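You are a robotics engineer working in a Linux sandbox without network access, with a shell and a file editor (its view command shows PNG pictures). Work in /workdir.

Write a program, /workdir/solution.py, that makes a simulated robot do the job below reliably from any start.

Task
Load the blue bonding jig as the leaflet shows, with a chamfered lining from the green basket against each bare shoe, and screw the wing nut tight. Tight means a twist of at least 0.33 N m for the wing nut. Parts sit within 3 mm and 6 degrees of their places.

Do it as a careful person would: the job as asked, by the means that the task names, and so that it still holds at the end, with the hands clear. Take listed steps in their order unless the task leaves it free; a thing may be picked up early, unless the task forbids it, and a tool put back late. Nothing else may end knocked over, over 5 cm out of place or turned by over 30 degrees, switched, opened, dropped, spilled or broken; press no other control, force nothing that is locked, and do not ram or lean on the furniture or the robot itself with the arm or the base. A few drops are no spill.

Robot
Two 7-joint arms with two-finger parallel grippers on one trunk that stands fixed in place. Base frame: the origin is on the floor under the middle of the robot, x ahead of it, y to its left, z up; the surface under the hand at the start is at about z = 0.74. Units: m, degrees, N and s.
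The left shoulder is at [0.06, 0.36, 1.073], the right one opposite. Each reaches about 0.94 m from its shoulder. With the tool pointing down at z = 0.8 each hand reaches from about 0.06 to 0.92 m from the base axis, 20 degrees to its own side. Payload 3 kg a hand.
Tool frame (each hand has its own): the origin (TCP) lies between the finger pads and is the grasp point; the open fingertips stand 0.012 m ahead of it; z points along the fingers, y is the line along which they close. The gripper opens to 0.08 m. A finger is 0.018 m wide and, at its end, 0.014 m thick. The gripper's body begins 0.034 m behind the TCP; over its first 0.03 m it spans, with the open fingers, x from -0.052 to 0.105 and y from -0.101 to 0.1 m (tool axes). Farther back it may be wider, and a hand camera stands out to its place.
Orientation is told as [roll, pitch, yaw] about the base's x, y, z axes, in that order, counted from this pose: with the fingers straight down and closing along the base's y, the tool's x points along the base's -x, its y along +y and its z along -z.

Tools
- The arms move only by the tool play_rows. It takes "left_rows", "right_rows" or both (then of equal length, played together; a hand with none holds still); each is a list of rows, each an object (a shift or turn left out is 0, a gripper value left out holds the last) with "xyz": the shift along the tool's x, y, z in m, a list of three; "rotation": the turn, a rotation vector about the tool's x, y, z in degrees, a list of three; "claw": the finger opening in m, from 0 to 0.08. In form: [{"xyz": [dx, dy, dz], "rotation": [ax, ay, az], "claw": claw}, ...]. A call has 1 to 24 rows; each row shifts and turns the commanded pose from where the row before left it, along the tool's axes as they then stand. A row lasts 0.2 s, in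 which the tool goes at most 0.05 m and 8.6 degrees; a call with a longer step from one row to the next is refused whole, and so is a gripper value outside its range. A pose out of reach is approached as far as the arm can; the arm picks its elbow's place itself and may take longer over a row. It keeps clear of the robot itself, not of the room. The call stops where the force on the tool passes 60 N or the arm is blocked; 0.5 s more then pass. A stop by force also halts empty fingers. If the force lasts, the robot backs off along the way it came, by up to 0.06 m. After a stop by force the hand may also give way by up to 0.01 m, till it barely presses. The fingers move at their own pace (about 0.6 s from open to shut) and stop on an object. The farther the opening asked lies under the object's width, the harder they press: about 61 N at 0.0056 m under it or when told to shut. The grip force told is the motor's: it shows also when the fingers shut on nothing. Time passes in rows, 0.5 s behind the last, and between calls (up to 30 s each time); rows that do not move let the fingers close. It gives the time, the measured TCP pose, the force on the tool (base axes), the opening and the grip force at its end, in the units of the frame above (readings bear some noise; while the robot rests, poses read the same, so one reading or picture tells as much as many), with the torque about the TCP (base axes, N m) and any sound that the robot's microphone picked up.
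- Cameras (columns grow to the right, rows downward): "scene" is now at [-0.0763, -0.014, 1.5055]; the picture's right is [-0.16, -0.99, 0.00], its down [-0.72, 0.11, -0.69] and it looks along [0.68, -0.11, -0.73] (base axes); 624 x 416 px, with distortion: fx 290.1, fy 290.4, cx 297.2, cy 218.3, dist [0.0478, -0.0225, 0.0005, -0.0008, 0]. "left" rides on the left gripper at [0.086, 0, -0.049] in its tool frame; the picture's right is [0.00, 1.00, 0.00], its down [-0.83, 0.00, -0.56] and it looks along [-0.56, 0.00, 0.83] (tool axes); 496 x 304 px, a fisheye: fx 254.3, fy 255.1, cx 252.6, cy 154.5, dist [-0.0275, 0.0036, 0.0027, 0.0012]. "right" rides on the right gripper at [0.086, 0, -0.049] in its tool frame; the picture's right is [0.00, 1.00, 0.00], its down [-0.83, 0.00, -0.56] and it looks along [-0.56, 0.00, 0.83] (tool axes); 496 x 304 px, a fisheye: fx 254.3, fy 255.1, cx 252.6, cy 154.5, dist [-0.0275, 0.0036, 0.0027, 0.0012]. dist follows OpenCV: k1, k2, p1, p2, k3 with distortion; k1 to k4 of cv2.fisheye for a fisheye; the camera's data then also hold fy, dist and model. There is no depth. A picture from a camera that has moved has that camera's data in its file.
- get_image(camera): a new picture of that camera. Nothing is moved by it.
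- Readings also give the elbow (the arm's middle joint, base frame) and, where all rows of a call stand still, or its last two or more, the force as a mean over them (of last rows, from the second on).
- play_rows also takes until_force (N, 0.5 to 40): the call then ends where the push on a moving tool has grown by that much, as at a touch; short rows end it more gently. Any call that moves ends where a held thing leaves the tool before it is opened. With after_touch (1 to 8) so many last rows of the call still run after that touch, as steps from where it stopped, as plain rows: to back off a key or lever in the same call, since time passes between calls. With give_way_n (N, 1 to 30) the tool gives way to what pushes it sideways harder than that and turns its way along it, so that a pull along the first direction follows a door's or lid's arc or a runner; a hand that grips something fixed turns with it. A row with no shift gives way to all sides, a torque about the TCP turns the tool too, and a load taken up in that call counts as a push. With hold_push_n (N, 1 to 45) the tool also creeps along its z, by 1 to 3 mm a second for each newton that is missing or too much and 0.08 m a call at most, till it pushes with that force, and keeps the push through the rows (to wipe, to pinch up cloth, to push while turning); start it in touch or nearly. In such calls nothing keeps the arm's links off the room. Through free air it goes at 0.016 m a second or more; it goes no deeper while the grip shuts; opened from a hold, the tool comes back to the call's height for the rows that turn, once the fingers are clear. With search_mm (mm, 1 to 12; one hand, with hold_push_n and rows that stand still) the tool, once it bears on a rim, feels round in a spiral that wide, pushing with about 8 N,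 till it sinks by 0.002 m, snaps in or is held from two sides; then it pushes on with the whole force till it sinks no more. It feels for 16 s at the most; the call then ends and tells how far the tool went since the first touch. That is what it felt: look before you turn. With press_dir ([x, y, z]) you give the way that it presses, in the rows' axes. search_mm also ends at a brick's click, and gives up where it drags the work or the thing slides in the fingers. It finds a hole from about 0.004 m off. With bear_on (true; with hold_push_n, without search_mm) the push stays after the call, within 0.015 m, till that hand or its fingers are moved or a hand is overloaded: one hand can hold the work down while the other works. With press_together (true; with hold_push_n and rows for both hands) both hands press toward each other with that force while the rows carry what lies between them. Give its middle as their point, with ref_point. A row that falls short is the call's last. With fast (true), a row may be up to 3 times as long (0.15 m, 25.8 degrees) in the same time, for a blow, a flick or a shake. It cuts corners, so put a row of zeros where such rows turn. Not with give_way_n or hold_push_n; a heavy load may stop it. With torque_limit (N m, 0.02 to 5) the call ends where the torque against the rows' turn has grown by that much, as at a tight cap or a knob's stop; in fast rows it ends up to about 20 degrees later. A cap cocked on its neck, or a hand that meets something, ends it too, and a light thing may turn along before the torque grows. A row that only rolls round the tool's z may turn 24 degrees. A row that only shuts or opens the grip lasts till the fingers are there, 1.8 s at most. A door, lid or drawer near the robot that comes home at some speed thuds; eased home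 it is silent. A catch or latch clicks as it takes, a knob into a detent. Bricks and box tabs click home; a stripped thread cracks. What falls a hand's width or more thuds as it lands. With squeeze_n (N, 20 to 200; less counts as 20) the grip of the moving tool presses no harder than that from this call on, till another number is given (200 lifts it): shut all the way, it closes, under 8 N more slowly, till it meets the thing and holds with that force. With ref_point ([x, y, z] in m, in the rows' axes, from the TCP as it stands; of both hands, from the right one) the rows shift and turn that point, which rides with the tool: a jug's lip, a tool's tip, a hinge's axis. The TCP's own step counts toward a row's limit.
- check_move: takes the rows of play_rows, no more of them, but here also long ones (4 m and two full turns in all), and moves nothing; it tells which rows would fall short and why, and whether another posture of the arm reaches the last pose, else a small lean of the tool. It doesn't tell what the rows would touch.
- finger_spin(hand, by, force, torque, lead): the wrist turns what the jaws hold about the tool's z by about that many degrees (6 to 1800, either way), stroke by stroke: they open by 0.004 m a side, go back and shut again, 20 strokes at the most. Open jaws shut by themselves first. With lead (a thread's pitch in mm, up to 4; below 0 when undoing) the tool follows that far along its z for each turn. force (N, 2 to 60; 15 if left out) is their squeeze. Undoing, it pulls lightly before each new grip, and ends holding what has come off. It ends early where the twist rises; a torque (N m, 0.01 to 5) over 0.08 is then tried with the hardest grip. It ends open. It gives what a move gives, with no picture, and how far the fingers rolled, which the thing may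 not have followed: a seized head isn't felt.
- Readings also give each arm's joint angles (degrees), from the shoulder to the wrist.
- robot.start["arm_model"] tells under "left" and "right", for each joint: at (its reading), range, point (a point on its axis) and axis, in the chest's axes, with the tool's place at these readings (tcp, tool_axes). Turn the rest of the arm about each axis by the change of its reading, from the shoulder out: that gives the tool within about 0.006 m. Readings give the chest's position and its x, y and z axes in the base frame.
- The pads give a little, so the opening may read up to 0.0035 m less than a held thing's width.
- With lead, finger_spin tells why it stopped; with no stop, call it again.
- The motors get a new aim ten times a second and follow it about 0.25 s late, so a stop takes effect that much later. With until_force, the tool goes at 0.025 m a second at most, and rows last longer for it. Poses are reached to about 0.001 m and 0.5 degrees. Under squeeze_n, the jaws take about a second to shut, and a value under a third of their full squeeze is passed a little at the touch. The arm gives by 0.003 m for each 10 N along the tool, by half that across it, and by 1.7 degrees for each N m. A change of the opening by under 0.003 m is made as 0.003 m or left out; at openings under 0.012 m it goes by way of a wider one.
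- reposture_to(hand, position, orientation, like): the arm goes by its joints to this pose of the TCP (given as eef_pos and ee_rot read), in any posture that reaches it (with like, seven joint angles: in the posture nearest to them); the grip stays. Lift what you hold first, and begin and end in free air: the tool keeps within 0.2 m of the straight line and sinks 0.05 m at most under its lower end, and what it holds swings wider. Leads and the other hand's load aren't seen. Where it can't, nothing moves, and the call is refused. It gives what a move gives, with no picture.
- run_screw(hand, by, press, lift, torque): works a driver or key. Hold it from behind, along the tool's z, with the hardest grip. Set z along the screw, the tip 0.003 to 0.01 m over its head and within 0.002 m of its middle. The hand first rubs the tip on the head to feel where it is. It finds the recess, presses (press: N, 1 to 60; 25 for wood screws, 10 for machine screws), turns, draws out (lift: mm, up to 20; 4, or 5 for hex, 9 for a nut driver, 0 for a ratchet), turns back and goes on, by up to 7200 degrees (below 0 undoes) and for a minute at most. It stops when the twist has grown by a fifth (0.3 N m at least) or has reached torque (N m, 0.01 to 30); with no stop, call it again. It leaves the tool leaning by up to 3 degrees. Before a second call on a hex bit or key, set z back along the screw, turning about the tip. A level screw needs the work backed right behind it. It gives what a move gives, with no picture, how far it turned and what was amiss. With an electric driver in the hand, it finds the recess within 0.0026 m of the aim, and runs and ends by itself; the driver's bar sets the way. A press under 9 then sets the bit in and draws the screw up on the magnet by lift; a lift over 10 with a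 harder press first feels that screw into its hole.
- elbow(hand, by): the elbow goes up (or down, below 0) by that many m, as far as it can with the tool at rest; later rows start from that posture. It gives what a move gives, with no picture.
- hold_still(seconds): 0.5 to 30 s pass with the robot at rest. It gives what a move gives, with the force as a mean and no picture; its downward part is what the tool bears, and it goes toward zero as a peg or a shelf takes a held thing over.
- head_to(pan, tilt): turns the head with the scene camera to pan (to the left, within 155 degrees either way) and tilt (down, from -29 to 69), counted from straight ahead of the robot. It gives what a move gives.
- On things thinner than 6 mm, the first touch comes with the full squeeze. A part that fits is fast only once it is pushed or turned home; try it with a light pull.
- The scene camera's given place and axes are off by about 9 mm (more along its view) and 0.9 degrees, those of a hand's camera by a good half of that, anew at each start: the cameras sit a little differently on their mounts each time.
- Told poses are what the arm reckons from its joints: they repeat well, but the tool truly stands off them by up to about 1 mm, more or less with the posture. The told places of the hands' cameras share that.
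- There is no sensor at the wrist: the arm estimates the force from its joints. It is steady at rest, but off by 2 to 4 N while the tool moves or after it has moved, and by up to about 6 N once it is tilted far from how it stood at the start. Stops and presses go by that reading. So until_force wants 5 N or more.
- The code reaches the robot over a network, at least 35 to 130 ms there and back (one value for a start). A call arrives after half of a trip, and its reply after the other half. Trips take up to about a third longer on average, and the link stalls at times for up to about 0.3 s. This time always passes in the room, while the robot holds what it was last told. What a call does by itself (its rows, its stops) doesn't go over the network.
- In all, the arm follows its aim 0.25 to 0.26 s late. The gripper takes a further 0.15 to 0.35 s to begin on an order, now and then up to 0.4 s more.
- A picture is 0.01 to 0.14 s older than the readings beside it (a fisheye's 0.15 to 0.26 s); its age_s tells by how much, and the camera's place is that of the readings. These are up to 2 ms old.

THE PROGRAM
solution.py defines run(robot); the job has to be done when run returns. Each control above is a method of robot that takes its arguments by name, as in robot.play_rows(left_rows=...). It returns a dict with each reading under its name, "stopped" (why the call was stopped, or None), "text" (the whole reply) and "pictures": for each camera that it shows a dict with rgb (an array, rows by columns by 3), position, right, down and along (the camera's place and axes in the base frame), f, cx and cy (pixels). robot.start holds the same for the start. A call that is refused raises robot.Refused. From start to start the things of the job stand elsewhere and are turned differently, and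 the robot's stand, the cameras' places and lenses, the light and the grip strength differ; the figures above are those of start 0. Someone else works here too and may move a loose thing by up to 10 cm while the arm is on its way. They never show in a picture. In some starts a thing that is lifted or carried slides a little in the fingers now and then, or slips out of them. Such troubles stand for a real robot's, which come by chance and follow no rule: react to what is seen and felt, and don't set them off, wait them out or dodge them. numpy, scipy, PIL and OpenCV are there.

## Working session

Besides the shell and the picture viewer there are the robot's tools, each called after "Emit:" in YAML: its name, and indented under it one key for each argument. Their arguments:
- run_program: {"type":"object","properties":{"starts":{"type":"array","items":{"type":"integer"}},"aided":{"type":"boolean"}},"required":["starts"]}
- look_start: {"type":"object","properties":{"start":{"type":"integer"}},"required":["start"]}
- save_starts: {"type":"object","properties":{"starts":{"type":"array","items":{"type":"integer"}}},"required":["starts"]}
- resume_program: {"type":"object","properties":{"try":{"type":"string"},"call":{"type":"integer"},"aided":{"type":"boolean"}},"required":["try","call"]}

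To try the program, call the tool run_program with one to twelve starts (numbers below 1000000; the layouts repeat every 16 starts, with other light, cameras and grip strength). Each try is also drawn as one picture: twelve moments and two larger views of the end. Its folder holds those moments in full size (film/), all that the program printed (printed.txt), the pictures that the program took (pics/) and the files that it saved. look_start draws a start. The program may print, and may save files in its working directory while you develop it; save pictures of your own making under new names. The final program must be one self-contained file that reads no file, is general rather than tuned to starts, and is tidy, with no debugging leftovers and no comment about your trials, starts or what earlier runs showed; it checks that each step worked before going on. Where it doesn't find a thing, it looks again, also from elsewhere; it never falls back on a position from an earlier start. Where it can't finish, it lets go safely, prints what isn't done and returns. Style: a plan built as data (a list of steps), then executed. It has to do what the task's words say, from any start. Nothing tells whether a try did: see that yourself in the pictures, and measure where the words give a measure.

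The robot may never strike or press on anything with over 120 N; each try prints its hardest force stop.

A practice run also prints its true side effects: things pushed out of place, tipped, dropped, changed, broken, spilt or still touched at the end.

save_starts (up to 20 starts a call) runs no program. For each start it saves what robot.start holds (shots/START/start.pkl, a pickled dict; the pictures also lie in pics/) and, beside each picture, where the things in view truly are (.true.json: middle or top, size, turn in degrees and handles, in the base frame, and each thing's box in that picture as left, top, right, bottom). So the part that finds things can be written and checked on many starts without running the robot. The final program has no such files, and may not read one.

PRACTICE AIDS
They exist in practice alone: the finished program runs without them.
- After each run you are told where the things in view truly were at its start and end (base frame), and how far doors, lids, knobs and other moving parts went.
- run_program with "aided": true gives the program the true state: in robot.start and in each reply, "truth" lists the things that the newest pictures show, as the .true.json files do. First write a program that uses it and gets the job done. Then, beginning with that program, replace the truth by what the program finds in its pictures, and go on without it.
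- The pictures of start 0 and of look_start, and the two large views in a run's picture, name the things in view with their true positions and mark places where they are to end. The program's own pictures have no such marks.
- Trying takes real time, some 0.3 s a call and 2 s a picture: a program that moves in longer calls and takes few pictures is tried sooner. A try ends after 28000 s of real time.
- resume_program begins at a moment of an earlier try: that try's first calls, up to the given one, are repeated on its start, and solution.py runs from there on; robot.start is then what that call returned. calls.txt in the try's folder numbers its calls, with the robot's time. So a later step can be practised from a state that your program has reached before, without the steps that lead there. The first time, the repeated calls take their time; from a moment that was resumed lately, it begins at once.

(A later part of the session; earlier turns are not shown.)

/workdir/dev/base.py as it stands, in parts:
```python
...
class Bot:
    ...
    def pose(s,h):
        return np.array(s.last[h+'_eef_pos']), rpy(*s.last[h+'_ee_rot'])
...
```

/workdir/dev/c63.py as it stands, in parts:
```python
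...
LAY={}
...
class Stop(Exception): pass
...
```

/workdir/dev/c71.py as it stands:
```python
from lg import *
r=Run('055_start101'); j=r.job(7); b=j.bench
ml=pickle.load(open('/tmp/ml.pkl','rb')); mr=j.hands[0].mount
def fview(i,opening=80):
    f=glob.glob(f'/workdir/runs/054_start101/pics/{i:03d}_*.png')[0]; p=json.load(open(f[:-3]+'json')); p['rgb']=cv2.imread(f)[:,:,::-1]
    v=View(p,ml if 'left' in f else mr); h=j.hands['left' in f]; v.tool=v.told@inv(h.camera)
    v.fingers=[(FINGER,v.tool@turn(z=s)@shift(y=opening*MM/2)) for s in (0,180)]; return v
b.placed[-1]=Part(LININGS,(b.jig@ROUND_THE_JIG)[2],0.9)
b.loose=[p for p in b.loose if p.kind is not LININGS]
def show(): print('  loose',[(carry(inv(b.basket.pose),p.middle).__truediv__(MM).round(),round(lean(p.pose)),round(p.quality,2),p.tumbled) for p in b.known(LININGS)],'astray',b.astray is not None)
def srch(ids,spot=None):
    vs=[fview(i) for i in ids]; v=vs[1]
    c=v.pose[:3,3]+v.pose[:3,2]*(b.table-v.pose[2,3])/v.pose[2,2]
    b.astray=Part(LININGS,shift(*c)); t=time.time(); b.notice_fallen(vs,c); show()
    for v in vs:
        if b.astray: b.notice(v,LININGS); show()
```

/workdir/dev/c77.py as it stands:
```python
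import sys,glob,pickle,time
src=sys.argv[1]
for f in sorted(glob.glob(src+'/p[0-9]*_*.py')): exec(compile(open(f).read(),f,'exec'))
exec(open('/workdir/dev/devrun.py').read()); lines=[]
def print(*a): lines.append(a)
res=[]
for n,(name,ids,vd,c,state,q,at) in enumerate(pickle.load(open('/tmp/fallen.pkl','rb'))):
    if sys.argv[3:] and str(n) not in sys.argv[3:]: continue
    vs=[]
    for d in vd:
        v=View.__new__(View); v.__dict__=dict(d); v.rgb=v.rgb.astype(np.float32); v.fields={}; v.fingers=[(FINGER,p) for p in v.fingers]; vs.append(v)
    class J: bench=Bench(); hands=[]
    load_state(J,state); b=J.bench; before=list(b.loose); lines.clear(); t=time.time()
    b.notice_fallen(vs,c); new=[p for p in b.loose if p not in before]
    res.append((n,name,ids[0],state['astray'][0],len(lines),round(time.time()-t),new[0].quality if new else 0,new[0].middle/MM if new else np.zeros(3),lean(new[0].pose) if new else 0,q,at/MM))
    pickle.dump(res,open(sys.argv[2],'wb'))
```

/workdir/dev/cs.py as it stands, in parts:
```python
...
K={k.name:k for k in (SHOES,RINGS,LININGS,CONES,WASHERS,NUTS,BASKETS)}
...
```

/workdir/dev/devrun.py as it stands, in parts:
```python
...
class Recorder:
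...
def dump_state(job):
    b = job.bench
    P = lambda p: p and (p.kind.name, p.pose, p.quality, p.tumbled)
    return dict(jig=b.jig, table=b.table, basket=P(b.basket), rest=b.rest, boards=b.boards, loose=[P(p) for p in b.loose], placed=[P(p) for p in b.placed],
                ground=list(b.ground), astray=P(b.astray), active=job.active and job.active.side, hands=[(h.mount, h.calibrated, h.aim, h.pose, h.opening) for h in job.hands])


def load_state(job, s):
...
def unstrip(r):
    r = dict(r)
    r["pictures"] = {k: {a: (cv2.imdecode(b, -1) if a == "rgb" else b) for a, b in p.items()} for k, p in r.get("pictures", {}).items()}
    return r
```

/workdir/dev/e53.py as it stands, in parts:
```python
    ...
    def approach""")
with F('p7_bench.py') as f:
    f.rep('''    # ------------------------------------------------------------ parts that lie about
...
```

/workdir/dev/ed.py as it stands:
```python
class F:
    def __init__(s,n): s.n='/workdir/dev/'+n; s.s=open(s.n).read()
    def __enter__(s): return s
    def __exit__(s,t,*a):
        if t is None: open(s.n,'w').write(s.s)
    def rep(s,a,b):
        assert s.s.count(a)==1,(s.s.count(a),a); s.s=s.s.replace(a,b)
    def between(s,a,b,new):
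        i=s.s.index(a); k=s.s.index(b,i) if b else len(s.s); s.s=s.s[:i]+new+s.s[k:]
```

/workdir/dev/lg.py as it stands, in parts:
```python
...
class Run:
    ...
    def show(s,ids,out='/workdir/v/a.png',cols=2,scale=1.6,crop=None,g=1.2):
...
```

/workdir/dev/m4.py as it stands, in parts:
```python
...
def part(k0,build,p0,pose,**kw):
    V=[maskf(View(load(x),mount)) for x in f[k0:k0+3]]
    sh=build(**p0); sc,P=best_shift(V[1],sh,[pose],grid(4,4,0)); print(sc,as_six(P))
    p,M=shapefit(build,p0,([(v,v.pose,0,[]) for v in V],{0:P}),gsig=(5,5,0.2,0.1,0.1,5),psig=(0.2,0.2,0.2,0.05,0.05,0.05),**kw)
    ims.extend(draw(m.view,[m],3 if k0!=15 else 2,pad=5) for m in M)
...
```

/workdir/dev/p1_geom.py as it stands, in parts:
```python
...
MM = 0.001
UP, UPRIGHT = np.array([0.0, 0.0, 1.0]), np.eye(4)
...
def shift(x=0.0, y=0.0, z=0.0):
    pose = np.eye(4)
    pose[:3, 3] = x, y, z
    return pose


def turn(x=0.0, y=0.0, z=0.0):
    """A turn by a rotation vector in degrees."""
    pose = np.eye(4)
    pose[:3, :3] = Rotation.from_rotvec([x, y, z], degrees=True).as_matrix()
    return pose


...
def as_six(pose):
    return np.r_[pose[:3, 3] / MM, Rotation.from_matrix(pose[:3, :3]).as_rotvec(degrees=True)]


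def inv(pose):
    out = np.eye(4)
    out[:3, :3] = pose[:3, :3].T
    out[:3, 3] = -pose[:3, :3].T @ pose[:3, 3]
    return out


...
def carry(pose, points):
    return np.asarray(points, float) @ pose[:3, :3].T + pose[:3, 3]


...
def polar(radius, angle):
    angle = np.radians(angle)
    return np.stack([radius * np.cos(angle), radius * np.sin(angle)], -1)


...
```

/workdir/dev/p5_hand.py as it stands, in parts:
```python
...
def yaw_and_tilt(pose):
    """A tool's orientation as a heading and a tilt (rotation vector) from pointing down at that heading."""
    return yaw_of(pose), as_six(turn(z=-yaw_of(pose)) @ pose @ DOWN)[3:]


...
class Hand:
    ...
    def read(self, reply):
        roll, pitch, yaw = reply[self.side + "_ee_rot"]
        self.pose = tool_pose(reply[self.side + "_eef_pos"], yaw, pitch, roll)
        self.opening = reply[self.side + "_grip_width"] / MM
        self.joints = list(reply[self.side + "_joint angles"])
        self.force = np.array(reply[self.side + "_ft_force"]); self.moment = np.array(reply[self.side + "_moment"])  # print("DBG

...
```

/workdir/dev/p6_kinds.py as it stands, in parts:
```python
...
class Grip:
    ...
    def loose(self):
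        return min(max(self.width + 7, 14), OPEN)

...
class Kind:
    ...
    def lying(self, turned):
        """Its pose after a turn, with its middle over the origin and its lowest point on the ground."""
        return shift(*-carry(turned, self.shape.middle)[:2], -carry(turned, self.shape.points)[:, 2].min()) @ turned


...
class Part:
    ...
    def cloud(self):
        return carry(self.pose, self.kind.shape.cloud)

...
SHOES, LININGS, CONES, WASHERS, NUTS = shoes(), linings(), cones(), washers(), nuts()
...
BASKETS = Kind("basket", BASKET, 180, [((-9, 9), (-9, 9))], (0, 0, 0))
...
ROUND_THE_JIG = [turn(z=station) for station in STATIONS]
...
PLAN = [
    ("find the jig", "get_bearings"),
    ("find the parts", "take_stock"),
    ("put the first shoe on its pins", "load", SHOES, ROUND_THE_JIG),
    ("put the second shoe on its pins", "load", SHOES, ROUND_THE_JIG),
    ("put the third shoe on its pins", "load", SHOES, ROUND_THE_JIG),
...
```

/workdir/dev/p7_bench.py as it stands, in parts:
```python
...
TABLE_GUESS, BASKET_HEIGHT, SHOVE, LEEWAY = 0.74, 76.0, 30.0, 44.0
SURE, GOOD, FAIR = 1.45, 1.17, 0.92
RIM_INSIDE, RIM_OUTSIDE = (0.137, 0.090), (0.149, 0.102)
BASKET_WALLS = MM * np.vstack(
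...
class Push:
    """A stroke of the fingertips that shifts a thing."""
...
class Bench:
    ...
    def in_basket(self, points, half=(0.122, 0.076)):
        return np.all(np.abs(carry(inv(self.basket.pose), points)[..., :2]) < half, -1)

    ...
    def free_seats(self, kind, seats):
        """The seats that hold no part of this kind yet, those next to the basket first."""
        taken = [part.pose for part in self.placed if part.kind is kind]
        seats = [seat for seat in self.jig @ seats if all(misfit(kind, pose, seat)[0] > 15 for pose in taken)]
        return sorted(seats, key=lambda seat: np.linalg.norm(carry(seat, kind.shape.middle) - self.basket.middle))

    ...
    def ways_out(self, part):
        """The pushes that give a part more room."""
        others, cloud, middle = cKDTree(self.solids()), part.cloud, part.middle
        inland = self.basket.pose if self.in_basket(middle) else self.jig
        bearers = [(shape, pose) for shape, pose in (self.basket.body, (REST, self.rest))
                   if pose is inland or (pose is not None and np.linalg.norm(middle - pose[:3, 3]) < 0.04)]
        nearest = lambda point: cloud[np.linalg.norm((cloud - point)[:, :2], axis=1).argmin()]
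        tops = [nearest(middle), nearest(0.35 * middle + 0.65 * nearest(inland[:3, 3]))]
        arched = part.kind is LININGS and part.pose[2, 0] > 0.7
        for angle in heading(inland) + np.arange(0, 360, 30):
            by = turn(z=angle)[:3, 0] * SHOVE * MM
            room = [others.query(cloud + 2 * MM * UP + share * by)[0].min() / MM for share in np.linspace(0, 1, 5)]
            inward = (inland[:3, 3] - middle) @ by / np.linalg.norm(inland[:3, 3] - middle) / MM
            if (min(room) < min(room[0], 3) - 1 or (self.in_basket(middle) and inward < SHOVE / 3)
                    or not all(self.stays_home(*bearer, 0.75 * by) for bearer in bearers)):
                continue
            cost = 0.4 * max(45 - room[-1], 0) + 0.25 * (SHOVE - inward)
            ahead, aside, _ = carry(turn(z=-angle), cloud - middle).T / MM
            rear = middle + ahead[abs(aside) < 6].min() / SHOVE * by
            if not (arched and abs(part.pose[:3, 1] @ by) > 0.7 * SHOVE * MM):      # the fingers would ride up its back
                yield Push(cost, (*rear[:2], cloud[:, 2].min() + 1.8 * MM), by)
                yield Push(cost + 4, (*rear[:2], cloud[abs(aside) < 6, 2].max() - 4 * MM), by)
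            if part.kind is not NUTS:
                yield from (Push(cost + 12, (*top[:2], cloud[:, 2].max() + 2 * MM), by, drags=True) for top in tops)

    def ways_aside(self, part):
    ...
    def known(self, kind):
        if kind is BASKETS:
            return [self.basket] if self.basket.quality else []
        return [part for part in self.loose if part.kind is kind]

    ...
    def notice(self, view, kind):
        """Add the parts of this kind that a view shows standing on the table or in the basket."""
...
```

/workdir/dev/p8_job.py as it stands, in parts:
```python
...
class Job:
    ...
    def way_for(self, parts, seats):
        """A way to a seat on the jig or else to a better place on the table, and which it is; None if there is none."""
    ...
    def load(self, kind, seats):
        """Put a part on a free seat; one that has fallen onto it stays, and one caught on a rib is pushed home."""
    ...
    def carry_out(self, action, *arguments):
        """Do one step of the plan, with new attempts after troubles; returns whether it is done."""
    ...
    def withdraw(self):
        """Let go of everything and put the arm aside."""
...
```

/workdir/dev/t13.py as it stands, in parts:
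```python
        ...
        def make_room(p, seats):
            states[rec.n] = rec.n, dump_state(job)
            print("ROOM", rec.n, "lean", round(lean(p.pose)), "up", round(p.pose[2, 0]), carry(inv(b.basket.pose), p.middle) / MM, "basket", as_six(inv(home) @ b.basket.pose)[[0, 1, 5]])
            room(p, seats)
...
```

```bash
cd /workdir/dev && export OMP_NUM_THREADS=1 OPENBLAS_NUM_THREADS=1; cat ../build.sh; sed -n '89,135p' p5_hand.py; cat > c78.py <<'E'
exec(open('c71.py').read())
keep=list(b.loose); seats=b.free_seats(LININGS,ROUND_THE_JIG)
j.make_stroke=lambda thing,push,hand,poses,openings: print('   stroke',hand.side,'drags',push.drags,'at',carry(inv(b.basket.pose),np.array(push.place))/MM,'by',b.basket.pose[:3,:3].T@push.by/MM,openings[[0,-1]],yaw_and_tilt(poses[0]))
for f in ('L1','L2'):
    L=[Part(LININGS,*p) for p in pickle.load(open(f'/tmp/{f}.pkl','rb'))]
    for p in L:
        b.loose=keep+[p]; a=j.way_for([p],seats) is not None
        b.loose=keep+L; t=time.time(); print(f,(carry(inv(b.basket.pose),p.middle)/MM).round(),'alone',a,'together',j.way_for([p],seats) is not None)
        j.make_room(p,seats); print('  ',round(time.time()-t),'s')
E
time python c78.py; nohup python c77.py /workdir/dev /tmp/res_new.pkl > /tmp/o_new.txt 2>&1 &
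```

```text
#!/bin/bash
cd /workdir; cat dev/p[0-9]*_*.py dev/devrun.py dev/$1.py > solution.py
if [ -n "$2" ]; then sed -i "s/^RESUME = None/RESUME = ('$2', $3)/" solution.py; python -c "
import pickle; print('resume call', pickle.load(open('runs/$2/log.pkl','rb'))['states'][$3][0])"; fi
python -c "import solution"
python dev/lint.py
class Hand:
    """One arm: its readings, the pose it was last told to take (aim), its camera and its moves."""

    def __init__(self, robot, side):
        self.robot, self.side, self.sign = robot, side, 1 if side == "left" else -1
        start = robot.start
        self.shoulder = np.add(start["chest position"], start["arm_model"][side]["point"][1])
        self.ranges = np.array(start["arm_model"][side]["range"])
        self.read(start)
        self.aim = self.pose
        self.camera = inv(self.pose) @ View(start["pictures"][side]).told
        self.mount, self.calibrated, self.calibrations = np.eye(4), False, 0
        self.park = tool_pose((0.30, 0.66 * self.sign, 1.08), 50 * self.sign)
        self.home, self.home_joints = tool_pose((0.5, 0.33 * self.sign, 1.1), 0), self.joints

    def read(self, reply):
        roll, pitch, yaw = reply[self.side + "_ee_rot"]
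        self.pose = tool_pose(reply[self.side + "_eef_pos"], yaw, pitch, roll)
        self.opening = reply[self.side + "_grip_width"] / MM
        self.joints = list(reply[self.side + "_joint angles"])
        self.force = np.array(reply[self.side + "_ft_force"]); self.moment = np.array(reply[self.side + "_moment"])  # print("DBG

    def posture(self, pose):
        """The distance from the shoulder to the wrist, and the angle by which the hand bends down from the forearm."""
        axis = pose[:3, 2]
        flange = pose[:3, 3] - HAND_LENGTH * axis - self.shoulder
        stretch = np.hypot(flange @ axis, np.linalg.norm(flange - (flange @ axis) * axis) - WRIST_OFFSET)
        away = np.linalg.norm(flange[:2])
        outward = np.arctan2(axis[:2] @ flange[:2] / away, -axis[2])
        to_wrist = np.arctan2(away - WRIST_OFFSET * np.cos(outward), WRIST_OFFSET * np.sin(outward) - flange[2])
        at_wrist = np.arccos(min((FOREARM ** 2 - UPPER_ARM ** 2 + stretch ** 2) / (2 * FOREARM * stretch), 1))
        return stretch, np.degrees(to_wrist - at_wrist - outward) - FOREARM_CRANK

    def bearing(self, point):
        return np.degrees(np.arctan2(point[1] - self.shoulder[1], point[0] - self.shoulder[0]))

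    def twist(self, pose):
        """The tool's heading against the arm's, counted from the middle of the wrist's range."""
        return wrap(yaw_of(pose) - self.bearing(pose[:3, 3] - HAND_LENGTH * pose[:3, 2]) + 55 * self.sign)

    def strain(self, pose, slack=0.0):
        """How awkward a pose is for this arm; infinite out of its reach or far from pointing down."""
        if pose[2, 2] > -0.55 + 0.01 * slack:
            return np.inf
        stretch, bend = self.posture(pose)
        twist, across = abs(self.twist(pose)), -self.sign * self.bearing(pose[:3, 3])
        if max(225 - stretch / MM, stretch / MM - 708, twist - 170, 2 * (across - 60), -24 - bend) > slack:
L1 [63.  6. 10.] alone False together False
   2 s
DBG choose right [49.92 17.44  9.6 ] 32 lean 90 90 0 0
L1 [31. -6. 10.] alone True together False
DBG choose right [49.86 17.96  9.6 ] 32 lean 90 90 15 15
DBG choose right [ 49.86 -17.96   9.6 ] 32 lean 90 90 15 15
   stroke right drags True at [23.52 -8.65 18.06] by [-25.98  15.    -0.  ] [44. 78.] (np.float64(-120.70520335526405), array([ 9.9 , 10.05,  0.  ]))
   23 s
L2 [49. 24. 10.] alone False together False
DBG choose right [ 49.86 -17.96   9.6 ] 32 lean 90 90 15 15
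DBG choose right [49.91 17.7   9.6 ] 50 lean 90 90 7 8
DBG choose left [ 49.92 -17.44   9.6 ] 50 lean 90 90 0 0
   stroke right drags True at [40.04  7.83 18.06] by [-30.   0.  -0.] [44. 78.] (np.float64(91.9395131140416), array([-19.79,  10.2 ,   0.  ]))
   46 s
DBG choose right [ 49.91 -17.7    9.6 ] 32 lean 90 90 9 8
DBG choose right [ 49.91 -17.7    9.6 ] 32 lean 90 90 9 8
L2 [24.  0. 12.] alone True together True
DBG choose right [ 49.91 -17.7    9.6 ] 32 lean 90 90 9 8
DBG choose right [ 49.86 -17.96   9.6 ] 32 lean 90 90 16 15
DBG choose right [49.86 17.96  9.6 ] 32 lean 90 90 15 15
   stroke right drags False at [34.92 -6.3   7.45] by [-25.98  15.    -0.  ] [0. 0.] (np.float64(61.93951311404171), array([-19.79,  10.2 ,   0.  ]))
   26 s
real	1m46.553s
user	1m46.117s
sys	0m0.084s
```

```bash
cd /workdir/dev && export OMP_NUM_THREADS=1 OPENBLAS_NUM_THREADS=1; cat > c79.py <<'E'
exec(open('c71.py').read())
home=b.basket.pose
for i in (139,150,192,204,224,245,258,276):
    b.basket.quality=0; b.notice(fview(i),BASKETS); print(i,as_six(inv(home)@b.basket.pose),b.basket.quality)
E
python c79.py; sed -n '150,222p' ../runs/054_start101/calls.txt | awk '{printf "%s:%s:%s ", $1,$2,substr($4,1,4)}'; cat c63.py
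```

```text
139 [ 0.26 -0.18  0.05  0.   -0.   -0.15] 1.2886169933315992
150 [ 0.23 -1.54  0.08  0.   -0.   -0.14] 1.2692256232849313
192 [ 1.71 -0.21 -0.06  0.   -0.    0.42] 1.32753779687254
204 [ 2.89  0.53  0.17  0.   -0.   -0.5 ] 1.3319770691515047
224 [ 3.33  0.9  -0.2   0.    0.    1.86] 1.525550490073983
245 [ 3.33  0.9  -0.2   0.    0.    1.86] 0
258 [ 1.26  2.5  -0.45  0.    0.    0.19] 1.318416587686677
276 [ 1.26  2.5  -0.45  0.    0.    0.19] 0
150:318.6:play 151:322.3:play 152:327.7:play 153:329.5:play 154:331.5:play 155:333.6:play 156:334.4:play 157:335.2:play 158:336.9:play 159:342.4:play 160:343.4:play 161:343.6:get_ 162:346.5:play 163:346.6:get_ 164:348.9:play 165:349.0:get_ 166:351.3:play 167:351.4:get_ 168:367.5:play 169:368.3:play 170:369.4:play 171:371.6:play 172:371.8:get_ 173:374.7:play 174:374.8:get_ 175:377.3:play 176:377.4:get_ 177:379.9:play 178:380.0:get_ 179:415.5:play 180:419.1:play 181:424.6:play 182:426.3:play 183:428.4:play 184:429.6:play 185:430.4:play 186:431.3:play 187:432.9:play 188:438.4:play 189:439.6:play 190:439.8:get_ 191:442.5:play 192:442.6:get_ 193:444.9:play 194:445.0:get_ 195:447.3:play 196:447.4:get_ 197:483.0:play 198:487.7:play 199:487.8:get_ 200:492.3:play 201:492.4:get_ 202:497.9:play 203:498.0:get_ 204:503.6:play 205:503.7:get_ 206:507.4:play 207:507.5:get_ 208:512.9:play 209:513.0:get_ 210:518.0:play 211:518.1:get_ 212:523.9:play 213:527.5:play 214:530.2:play 215:532.2:play 216:533.9:play 217:534.7:play 218:535.6:play 219:537.2:play 220:540.3:play 221:540.4:get_ 222:543.4:play # coverage: parts fallen on the table near their pick place or round the jig
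exec(open('cs.py').read())
LAY={}
for n in ['043_start%d'%s for s in range(61,68)]+['046_start%d'%s for s in (68,69,70,71,73,74,77)]+['039_start%d'%s for s in (56,59,60)]: LAY[int(n.split('start')[1])%16]=n
class Stop(Exception): pass
RUNS={}
def sample(seed):
    rng=np.random.default_rng(seed); l=seed%16
    if l not in RUNS: RUNS[l]=Run(LAY[l]); RUNS[l].log=RUNS[l].log[:1]
    r=RUNS[l]; step=8 if seed>=1000 else rng.choice([s for s in (2,3,4,5,6,7,8,9,10,11) if s in r.states]); kind,seats=PLAN[step][2:]
    j=r.job(step); b=j.bench
    near=kind is not LININGS and rng.random()<0.5
    known=b.known(kind); p0=known[rng.integers(len(known))] if known else None
    if p0: b.loose.remove(p0)
    solids=b.solids(); solids=solids[solids[:,2]<b.table+0.07]; tree=cKDTree(solids)
    inside=seed>=1000
    for _ in range(500):
        rests=[UPRIGHT,*kind.rests]+([turn(y=180)] if kind is SHOES else []); rest=rests[rng.integers(len(rests))]
        c=p0.middle[:2]+rng.normal(0,0.04,2) if near else b.jig[:2,3]+polar(rng.uniform(0.085,0.16),rng.uniform(0,360))
        if inside:
            t=kind.lying(turn(z=rng.choice([0,90,180,270])+rng.normal(0,25))@rest); e=carry(t,kind.shape.points); c=rng.normal(0,(0.09,0.055))
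            c=np.clip(c,-np.array([0.117,0.071])-e.min(0)[:2],np.array([0.117,0.071])-e.max(0)[:2]); p=Part(kind,b.basket.pose@shift(*c,0)@t,1.5); p.pose[2,3]+=b.table+0.003-p.cloud[:,2].min(); break
        p=Part(kind,shift(*c,b.table)@kind.lying(turn(z=rng.uniform(0,360))@rest),1.5); cl=p.cloud
        if b.in_basket(cl,(0.119,0.073)).any() or (np.abs(carry(inv(b.jig),cl)[:,:2]).max(1)<0.074)[cl[:,2]<b.jig[2,3]].any() or tree.query(cl)[0].min()<0.0025: continue
        if any(q.overlap(p)>0.02 for q in b.loose): continue
        break
    b.loose.append(p); j.find=lambda kind:[p]
    return j,p,seats,f"{seed} L{l} s{step} {kind.name} {'near' if near else 'jig'} lean {lean(p.pose):.0f} up {p.pose[2,0]:.0f} along {wrap(np.degrees(np.arctan2(*(inv(b.basket.pose)@p.pose)[1::-1,1])),180):.0f} jig{(carry(inv(b.jig),p.middle)[:2]/MM).round()} bas{(carry(inv(b.basket.pose),p.middle)[:2]/MM).round()}"
if __name__=='__main__':
  seeds=eval(sys.argv[1])
  for seed in seeds:
    j,p,seats,s=sample(seed); b=j.bench; kind=p.kind; t=time.time(); s+=' :: '
    def use(h): f=sys._getframe(1).f_locals; raise Stop(f['push'],f['thing'],f['openings'])
    j.use=use
    for n in range(6):
        found=j.way_for([p],b.free_seats(kind,seats))
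        if found: s+=f"OK {'direct' if found[1] else 'regrip'}"; break
        try: j.make_room(p,b.free_seats(kind,seats)); s+='FAIL'; break
        except Stop as e:
            P,thing,op=e.args; push=P.by
            if thing is b.basket:
                b.loose=[o for o in b.loose if not b.in_basket(o.middle)]; b.basket.pose=shift(*push)@b.basket.pose; b.basket_pushed=True; s+='BASKET '
            else: p.pose=shift(*push*0.9)@p.pose; s+=(f'pry{op[0]:.0f} ' if op[-1] else 'drag ' if P.drags else 'shove ')
            b.loose.append(p); b.astray=None
    else: s+='FAIL(loop)'
    print(s,round(time.time()-t),flush=True)
```

```bash
cd /workdir/dev && cat > t15.py <<'E'


RESUME = None
def run(robot):
    import pickle, time, traceback
    np.set_printoptions(precision=2, suppress=True, linewidth=170, legacy="1.25")
    rec, states = Recorder(robot), {}
    try:
        old = pickle.load(open("/workdir/runs/055_start101/log.pkl", "rb")); now = robot.start
        rec.log = old["log"][:1]; rec.start = unstrip(rec.log[0][2])
        job = Job(rec); b = job.bench
        load_state(job, old["states"][7][1]); b.placed.pop()
        for h in job.hands: h.read(now); h.aim = h.pose
        b.astray = Part(LININGS, b.basket.pose @ shift(x=-0.04))
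        result = "ALL DONE"
        for i, (words, *step) in list(enumerate(PLAN))[6:9]:
            states[i] = rec.n, dump_state(job)
            print("== step", i, words, "call", rec.n, "cpu", round(time.process_time()))
            if not job.carry_out(*step):
                result = "NOT DONE " + words; break
        states[99] = rec.n, dump_state(job)
        job.withdraw()
    except Exception:
        print(traceback.format_exc()); result = "CRASH " + traceback.format_exc()[-300:]
    finally:
        pickle.dump(dict(log=rec.log, states=states), open("log.pkl", "wb"))
    print(result)
E
cd .. && ./build.sh t15; sed -n '108,114p' runs/054_start101/calls.txt
```

```text
unused {'RESUME', 'WING'}
108 194.0 s play_rows
109 195.5 s play_rows
110 196.7 s play_rows
111 197.8 s play_rows
112 203.2 s play_rows
113 203.4 s get_image
114 206.3 s play_rows
```

Emit:
resume_program:
  try: "054_start101"
  call: 112

```text
start 101: the program ran to its end; ended at 1052 s after 254 calls; force stops 0; side effects: none; picture: runs/056_start101/film.png
truly, at the start (base frame, m): clamp ring middle [0.711, -0.201, 0.752], turned 86.0 degrees; spreader cone middle [0.575, -0.163, 0.758], turned -96.0 degrees; chamfered lining middle [0.506, 0.184, 0.758], turned -4.0 degrees; bare clutch shoe middle [0.45, -0.087, 0.755], turned 121.0 degrees; chamfered lining middle [0.561, 0.196, 0.758], turned 3.0 degrees; bare clutch shoe middle [0.45, -0.169, 0.755], turned -60.0 degrees; chamfered lining middle [0.616, 0.188, 0.758], turned 10.0 degrees; bare clutch shoe middle [0.476, -0.27, 0.755], turned 147.0 degrees; thick washer middle [0.422, -0.005, 0.759], turned 111.0 degrees; wing nut middle [0.667, 0.021, 0.756], turned -47.0 degrees; red-taped bundle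 middle [0.601, -0.333, 0.755], turned 85.0 degrees; washer rest middle [0.422, -0.005, 0.751], turned -69.0 degrees; green basket middle [0.563, 0.191, 0.783], turned 2.0 degrees; blue-taped bundle middle [0.727, -0.371, 0.755], turned -93.0 degrees; brown mailer left inner wall middle [0.571, -0.437, 0.746], turned to 0.0 degrees (shut 90.0, open 0.0); brown mailer left wall top middle [0.574, -0.468, 0.746], turned to 0.0 degrees (shut 90.0, open 0.0)
truly, at the end (base frame, m): clamp ring middle [0.573, 0.019, 0.766], turned 103.0 degrees; spreader cone middle [0.575, -0.163, 0.758], turned -96.0 degrees; chamfered lining middle [0.6, -0.019, 0.769], turned -54.0 degrees; bare clutch shoe middle [0.587, 0.049, 0.769], turned 66.0 degrees; chamfered lining middle [0.553, 0.211, 0.755], turned 143.0 degrees; bare clutch shoe middle [0.592, -0.007, 0.769], turned -54.0 degrees; chamfered lining middle [0.574, 0.205, 0.755], turned 143.0 degrees; bare clutch shoe middle [0.541, 0.015, 0.769], turned -173.0 degrees; thick washer middle [0.422, -0.005, 0.759], turned 111.0 degrees; wing nut middle [0.667, 0.021, 0.756], turned -47.0 degrees; brown mailer front wall middle [0.505, -0.632, 0.746], turned to 0.0 degrees (shut 90.0, open 0.0); brown mailer right front ear middle [0.519, -0.751, 0.746], turned to -0.0 degrees (shut 90.0, open 0.0); brown mailer left front ear middle [0.493, -0.514, 0.746], turned to -0.0 degrees (shut 90.0, open 0.0); brown mailer middle [0.591, -0.623, 0.746], turned -84.0 degrees
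truly, parts that move: brown mailer left inner wall turns from 90 (shut) to 0 (open) degrees: 0 at the start, 0 to 0 on the way, 0 at the end; brown mailer left wall top turns from 90 (shut) to 0 (open) degrees: 0 at the start, 0 to 0 on the way, 0 at the end; brown mailer front wall turns from 90 (shut) to 0 (open) degrees: 0 at the start, 0 to 0 on the way, 0 at the end; brown mailer right front ear turns from 90 (shut) to 0 (open) degrees: -0 at the start, -0 to -0 on the way, -0 at the end; brown mailer left front ear turns from 90 (shut) to 0 (open) degrees: -0 at the start, -0 to -0 on the way, -0 at the end; brown mailer left outer wall turns from 90 (shut) to 0 (open) degrees: 0 at the start, 0 to 0 on the way, 0 at the end; brown mailer left back ear turns from 90 (shut) to 0 (open) degrees: 0 at the start, 0 to 0 on the way, 0 at the end
Trouble: no hand can bring the lining to its seat.
Trouble: no hand can bring the lining to its seat.
Trouble: no hand can bring the lining to its seat.
Trouble: no hand can bring the lining to its seat.
Trouble: no hand can bring the lining to its seat.
Trouble: no hand can bring the lining to its seat.
Trouble: no hand can bring the lining to its seat.
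Trouble: no hand can bring the lining to its seat.
Trouble: no hand can bring the lining to its seat.
Trouble: no hand can bring the lining to its seat.
Trouble: no hand can bring the lining to its seat.
Trouble: no hand can bring the lining to its seat.
Trouble: no hand can bring the lining to its seat.
Trouble: no hand can bring the lining to its seat.
NOT DONE stand the second lining between a shoe and the ring
```

```bash
cd /workdir && grep -v "picture\|DBG survey\|DBG choose\|Trouble: no hand" runs/056_start101/dbg.txt | sed -n '18,100p' | cut -c1-170 | sed 's/  */ /g; s/; .*//' ; cat > dev/sh.py <<'E'
from lg import *
r=Run(sys.argv[1]); ids=list(map(int,sys.argv[2:])); r.show(ids,cols=3,scale=1.1)
E
grep -B1 "DBG fallen" runs/056_start101/dbg.txt | grep picture | tr -d '[]a-z' | tr '\n' ' '
```

```text
== step 7 stand the second lining between a shoe and the ring call 55 cpu 103
DBG again lining 0.0 [ 8.43 -14.95 0.01 -0. -0. 6.16]
DBG fallen 1.89 [592. 186. 754.] 91
DBG fallen 1.98 [625. 197. 754.] 90
DBG shove lining right True [-26.23 14.56 0. ] [ 0. 34.] [587.72 189.34 776.19] (-119.03248513634482, array([-0., 10., 0.]))
DBG shoved [ 0.74 0.11 -10.29] [ 2.5 -1. 7.1] 34.6
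DBG fallen 1.84 [593. 186. 753.] 90
DBG fallen 2.00 [624. 198. 754.] 91
DBG shove lining right True [-26.38 14.29 0. ] [ 8. 42.] [586.56 194.23 777.72] (-117.57891873955174, array([-9.9 , 10.05, -0. ]))
DBG shoved [ 1.67 -0.11 -4.61] [2.7 0.4 8.3] 42.099999999999994
DBG fallen 1.79 [596. 188. 754.] 90
DBG shove lining left False [-15.88 25.45 0. ] [0. 0.] [646.56 180.68 767.39] (-75.068903575969, array([22.76, 10.27, -0. ]))
DBG shoved [ 0.24 -1.02 1.21] [ 1.6 -2.3 1.4] 0.0
DBG fallen 1.84 [615. 219. 754.] 89
DBG fallen 1.71 [585. 198. 757.] 90
DBG again lining 1.86 [ 1.66 -1.4 -0.43 0.13 -0.47 -0.33]
DBG shove lining left False [-13.46 -26.81 0. ] [0. 0.] [635.13 260.14 774.42] (-58.434825505070094, array([19.79, 10.2 , -0. ]))
DBG shoved [-0.37 -1.06 -0.52] [ 1.3 -1.2 -1.8] 0.0
DBG fallen 1.80 [606. 191. 752.] 91
DBG shove lining right False [-26.8 13.48 0. ] [0. 0.] [607.32 195.58 768.73] (127.23165500061016, array([-18.99, 22.43, 0. ]))
DBG shoved [ 1.26 -0.06 1.27] [ 2. -0.9 2.7] 0.0
DBG fallen 1.73 [574. 206. 754.] 91
DBG fallen 1.88 [553. 211. 753.] 91
DBG fallen 1.87 [574. 205. 754.] 90
DBG fallen 1.79 [552. 211. 753.] 90
DBG fallen 1.85 [574. 205. 754.] 91
DBG fallen 1.78 [553. 212. 753.] 90
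DBG fallen 1.89 [574. 206. 754.] 90
NOT DONE stand the second lining between a shoe and the ring
   8     14     20     67     78     96     107     125     142     148     166     184     195     206     217     228     239     250  
```

```bash
cd /workdir/dev && python sh.py 056_start101 78 96 125 142 166 184 | tail -1; python - <<'E'
import pickle,numpy as np
for f in ('old','new'): print(len(pickle.load(open(f'/tmp/res_{f}.pkl','rb'))))
E
```

```text
139
96
```

View /workdir/v/a.png

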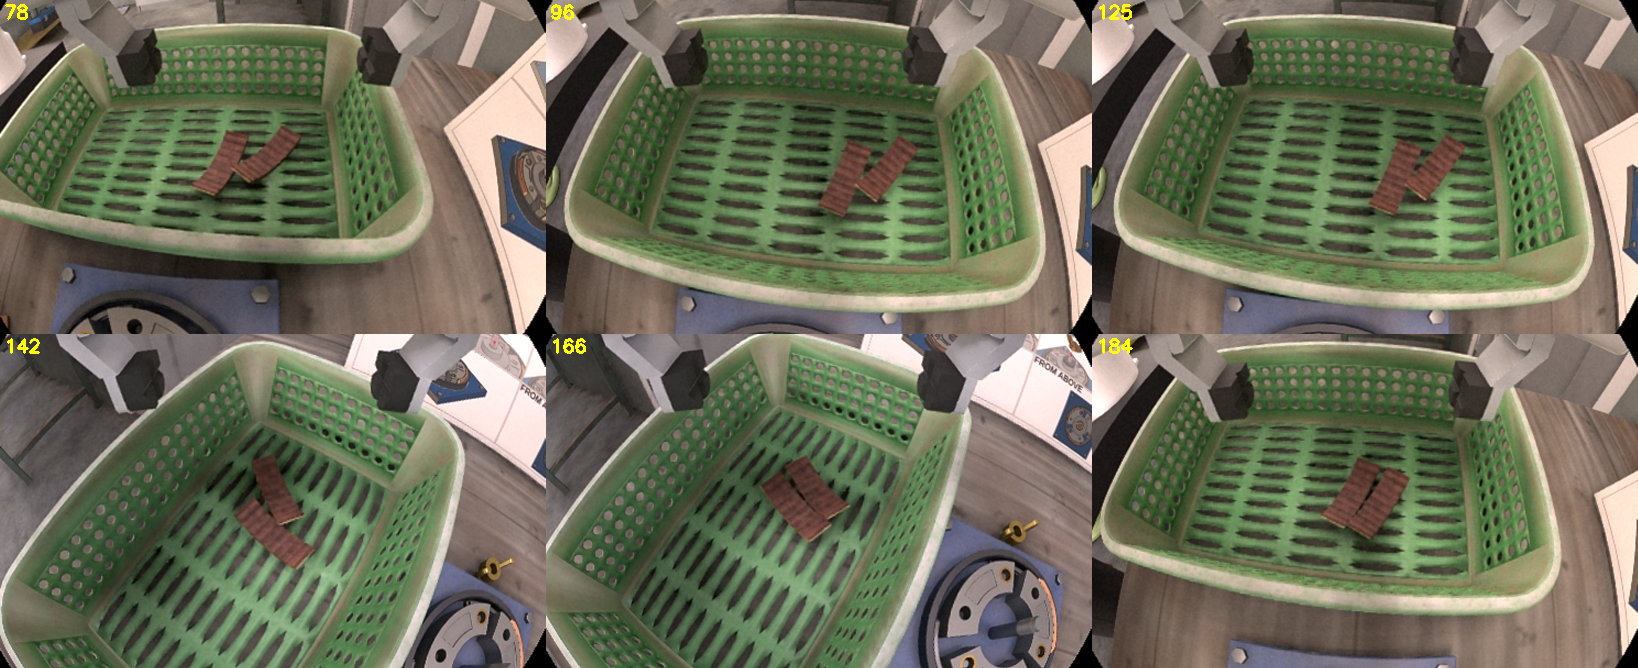

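```bash
cd /workdir/dev && python - <<'E'
from ed import F
with F('p7_bench.py') as f:
    f.rep("""            if (min(room) < min(room[0], 3) - 1 or (self.in_basket(middle) and inward < SHOVE / 3)
""","""            toward_wall = self.in_basket(middle) and inward < SHOVE / 3 and not self.in_basket(middle + by, BASKET_CORE)
            if (min(room) < min(room[0], 3) - 1 or toward_wall
""")
    f.rep("""            if part.kind is not NUTS:
                yield from (Push(cost + 12, (*top[:2], cloud[:, 2].max() + 2 * MM), by, drags=True) for top in tops)
""","""            for top in tops:
                if part.kind is not NUTS and not self.in_basket(np.array([top, top - 2.4 * by])).all():
                    yield Push(cost + 12, (*top[:2], cloud[:, 2].max() + 2 * MM), by, drags=True)
""")
    f.rep("RIM_INSIDE, RIM_OUTSIDE = (0.137, 0.090), (0.149, 0.102)","BASKET_CORE, RIM_INSIDE, RIM_OUTSIDE = (0.045, 0.04), (0.137, 0.090), (0.149, 0.102)")
E
cat > c80.py <<'E'
# two linings adjacent in the basket
exec(open('c63.py').read().split("def sample")[0])
for seed in eval(sys.argv[1]):
    rng=np.random.default_rng(seed); l=seed%16
    r=Run(LAY[l]); j=r.job(7); b=j.bench; del r
    b.loose=[p for p in b.loose if p.kind is not LININGS]; K=LININGS; rests=[UPRIGHT,K.rests[0],K.rests[0],K.rests[0],K.rests[1]]
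    def mk(c,t):
        p=Part(K,b.basket.pose@shift(*c,0)@t,1.5); p.pose[2,3]+=b.table+0.003-p.cloud[:,2].min(); return p
    while True:
        y=rng.normal(0,20); c=rng.normal((rng.choice([-0.05,0,0.05]),0),(0.012,0.008)); r1,r2=(rests[i] for i in rng.integers(5,size=2))
        A=mk(c,K.lying(turn(z=y)@r1)); t=K.lying(turn(z=y+rng.normal(0,20))@r2); way=polar(1,y+rng.choice([0,180])+rng.normal(0,25))
        for d in np.arange(0.006,0.08,0.001):
            B=mk(c+d*way,t)
            if cKDTree(A.cloud[:,:2]).query(B.cloud[:,:2])[0].min()>0.0012: break
        if b.in_basket(B.cloud,(0.116,0.07)).all(): break
    b.loose+=[A,B]; seats=b.free_seats(K,ROUND_THE_JIG); t0=time.time()
    s=f"{seed} "+' '.join(f"{(carry(inv(b.basket.pose),p.middle)[:2]/MM).round()}{p.pose[2,0]:.0f}" for p in (A,B))+' :: '
    def use(h): f=sys._getframe(1).f_locals; raise Stop(f['push'],f['thing'],f['openings'])
    j.use=use; none=0
    for n in range(8):
        parts=b.known(K); found=j.way_for(parts,seats)
        if found: s+='OK'; break
        p=parts[0]
        try:
            j.make_room(p,seats); s+='- '; none+=1
        except Stop as e:
            P,thing,op=e.args; none=0; p.pose=shift(*P.by*0.9)@p.pose; s+=(f'pry{op[0]:.0f} ' if op[-1] else 'shove ')
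        b.loose.append(p); b.astray=None
        if none==2: s+='FAIL'; break
    else: s+='FAIL(loop)'
    print(s,round(time.time()-t0),flush=True)
E
export OMP_NUM_THREADS=1 OPENBLAS_NUM_THREADS=1; timeout 560 python c80.py "range(40)"
```

```text
0 [8. 1.]-1 [ -9. -11.]0 :: OK 1
1 [ 54. -10.]1 [ 80. -13.]-1 :: shove OK 22
2 [-55. -20.]-1 [-87. -17.]-1 :: pry44 OK 27
3 [-45.  -5.]-1 [-21.  -9.]0 :: OK 1
4 [70.  5.]-1 [51. 16.]-1 :: - pry44 OK 29
5 [-53.   3.]1 [-33.  -8.]1 :: OK 6
6 [-31.  -1.]-1 [-58. -22.]-1 :: shove OK 19
7 [47. -7.]1 [74. -6.]-0 :: OK 5
8 [-66.  -3.]1 [-79.  18.]-1 :: shove OK 21
9 [30.  5.]-1 [4. 8.]-1 :: shove OK 10
10 [-59.   2.]-1 [-82.   3.]1 :: pry44 OK 23
11 [65. -4.]-1 [91.  3.]-1 :: pry44 OK 40
12 [59.  6.]1 [90. -3.]-1 :: shove OK 21
13 [61.  1.]1 [64. 20.]-0 :: pry44 OK 24
14 [-19. -23.]-1 [-50. -32.]-1 :: OK 4
15 [-45.  -4.]-0 [-55.  17.]1 :: OK 2
16 [62.  8.]-1 [43.  8.]0 :: OK 1
17 [-56. -10.]-0 [-47. -10.]-0 :: - - FAIL 54
18 [-42.  -9.]-1 [-71.   0.]1 :: shove OK 29
19 [ 5. -5.]1 [40. -0.]-1 :: OK 5
20 [-33.   3.]-1 [-11. -10.]-1 :: shove OK 11
21 [-21.  13.]-1 [-50.  20.]-1 :: shove OK 30
22 [-16.  -5.]-0 [15. -7.]-0 :: OK 2
23 [ -1. -19.]-1 [-26. -36.]-0 :: OK 1
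24 [36. -1.]-1 [ 18. -18.]-1 :: - shove shove OK 46
25 [ 44. -18.]-0 [ 55. -11.]-0 :: - - FAIL 36
26 [14. 13.]-1 [-5. 29.]-1 :: shove OK 20
27 [-38.  -9.]-1 [-60. -17.]-1 :: shove - shove OK 52
28 [-53.  -4.]1 [-29. -15.]-0 :: OK 2
```

```bash
cd /workdir && ./build.sh t15; python - <<'E'
import pickle,numpy as np
np.set_printoptions(precision=0,suppress=True)
o,n=(pickle.load(open(f'/tmp/res_{f}.pkl','rb')) for f in ('old','new')); print(len(o),len(n))
print('time',sum(x[5] for x in o[:len(n)]),sum(x[5] for x in n),'found',sum(x[6]>0 for x in o[:len(n)]),sum(x[6]>0 for x in n))
for a,b in zip(o,n):
    if abs(a[6]-b[6])>0.12 or np.linalg.norm(a[7]-b[7])>2.5 or b[6]<1.3: print(*a[:4],'| old',a[4],round(a[6],2),a[7],round(a[8]),'| new',b[4],round(b[6],2),b[7],round(b[8]),'| log',a[9],a[10])
E
```

```text
unused {'RESUME', 'WING'}
139 139
time 1630 1633 found 138 138
78 043_start62 224 wing nut | old 3 0 [0. 0. 0.] 0 | new 3 0 [0. 0. 0.] 0 | log 0.35 [525. -65. 783.]
127 050_start80 364 lining | old 1 1.68 [ 616. -125.  776.] 2 | new 1 1.65 [ 662. -222.  747.] 90 | log 1.64 [ 662. -222.  746.]
```

Emit:
resume_program:
  try: "054_start101"
  call: 112

```text
start 101: the program ran to its end; ended at 1198 s after 348 calls; force stops 0; side effects: none; picture: runs/057_start101/film.png
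truly, at the start (base frame, m): clamp ring middle [0.711, -0.201, 0.752], turned 86.0 degrees; spreader cone middle [0.575, -0.163, 0.758], turned -96.0 degrees; chamfered lining middle [0.506, 0.184, 0.758], turned -4.0 degrees; bare clutch shoe middle [0.45, -0.087, 0.755], turned 121.0 degrees; chamfered lining middle [0.561, 0.196, 0.758], turned 3.0 degrees; bare clutch shoe middle [0.45, -0.169, 0.755], turned -60.0 degrees; chamfered lining middle [0.616, 0.188, 0.758], turned 10.0 degrees; bare clutch shoe middle [0.476, -0.27, 0.755], turned 147.0 degrees; thick washer middle [0.422, -0.005, 0.759], turned 111.0 degrees; wing nut middle [0.667, 0.021, 0.756], turned -47.0 degrees; red-taped bundle middle [0.601, -0.333, 0.755], turned 85.0 degrees; washer rest middle [0.422, -0.005, 0.751], turned -69.0 degrees; green basket middle [0.563, 0.191, 0.783], turned 2.0 degrees; blue-taped bundle middle [0.727, -0.371, 0.755], turned -93.0 degrees; brown mailer left inner wall middle [0.571, -0.437, 0.746], turned to 0.0 degrees (shut 90.0, open 0.0); brown mailer left wall top middle [0.574, -0.468, 0.746], turned to 0.0 degrees (shut 90.0, open 0.0)
truly, at the end (base frame, m): clamp ring middle [0.573, 0.019, 0.766], turned 103.0 degrees; spreader cone middle [0.575, -0.163, 0.758], turned -96.0 degrees; chamfered lining middle [0.601, -0.019, 0.769], turned -54.0 degrees; bare clutch shoe middle [0.586, 0.048, 0.769], turned 67.0 degrees; chamfered lining middle [0.592, 0.061, 0.769], turned 66.0 degrees; bare clutch shoe middle [0.592, -0.007, 0.769], turned -54.0 degrees; chamfered lining middle [0.526, 0.015, 0.769], turned -174.0 degrees; bare clutch shoe middle [0.542, 0.015, 0.769], turned -174.0 degrees; thick washer middle [0.422, -0.005, 0.759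], turned 111.0 degrees; wing nut middle [0.667, 0.021, 0.756], turned -47.0 degrees; brown mailer front wall middle [0.505, -0.632, 0.746], turned to 0.0 degrees (shut 90.0, open 0.0); brown mailer right front ear middle [0.519, -0.751, 0.746], turned to -0.0 degrees (shut 90.0, open 0.0); brown mailer left front ear middle [0.493, -0.514, 0.746], turned to -0.0 degrees (shut 90.0, open 0.0); brown mailer middle [0.591, -0.623, 0.746], turned -84.0 degrees
truly, parts that move: brown mailer left inner wall turns from 90 (shut) to 0 (open) degrees: 0 at the start, 0 to 0 on the way, 0 at the end; brown mailer left wall top turns from 90 (shut) to 0 (open) degrees: 0 at the start, 0 to 0 on the way, 0 at the end; brown mailer front wall turns from 90 (shut) to 0 (open) degrees: 0 at the start, 0 to 0 on the way, 0 at the end; brown mailer left front ear turns from 90 (shut) to 0 (open) degrees: -0 at the start, -0 to -0 on the way, -0 at the end; brown mailer right front ear turns from 90 (shut) to 0 (open) degrees: -0 at the start, -0 to -0 on the way, -0 at the end; brown mailer left outer wall turns from 90 (shut) to 0 (open) degrees: 0 at the start, 0 to 0 on the way, 0 at the end; brown mailer left back ear turns from 90 (shut) to 0 (open) degrees: 0 at the start, 0 to 0 on the way, 0 at the end; brown mailer left lid wing turns from 90 (shut) to 0 (open) degrees: 0 at the start, 0 to 0 on the way, 0 at the end
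Trouble: no hand can bring the lining to its seat.
Trouble: the left arm was held up: the arm fell short.
Trouble: the left arm was held up: the arm fell short.
Trouble: the right arm was held up: stopped in row 9 (right hand): the held thing left the tool; the commanded pose is now the measured one.
Trouble: no hand can bring the lining to its seat.
Trouble: no hand can bring the lining to its seat.
Trouble: the grip missed the lining.
ALL DONE
```

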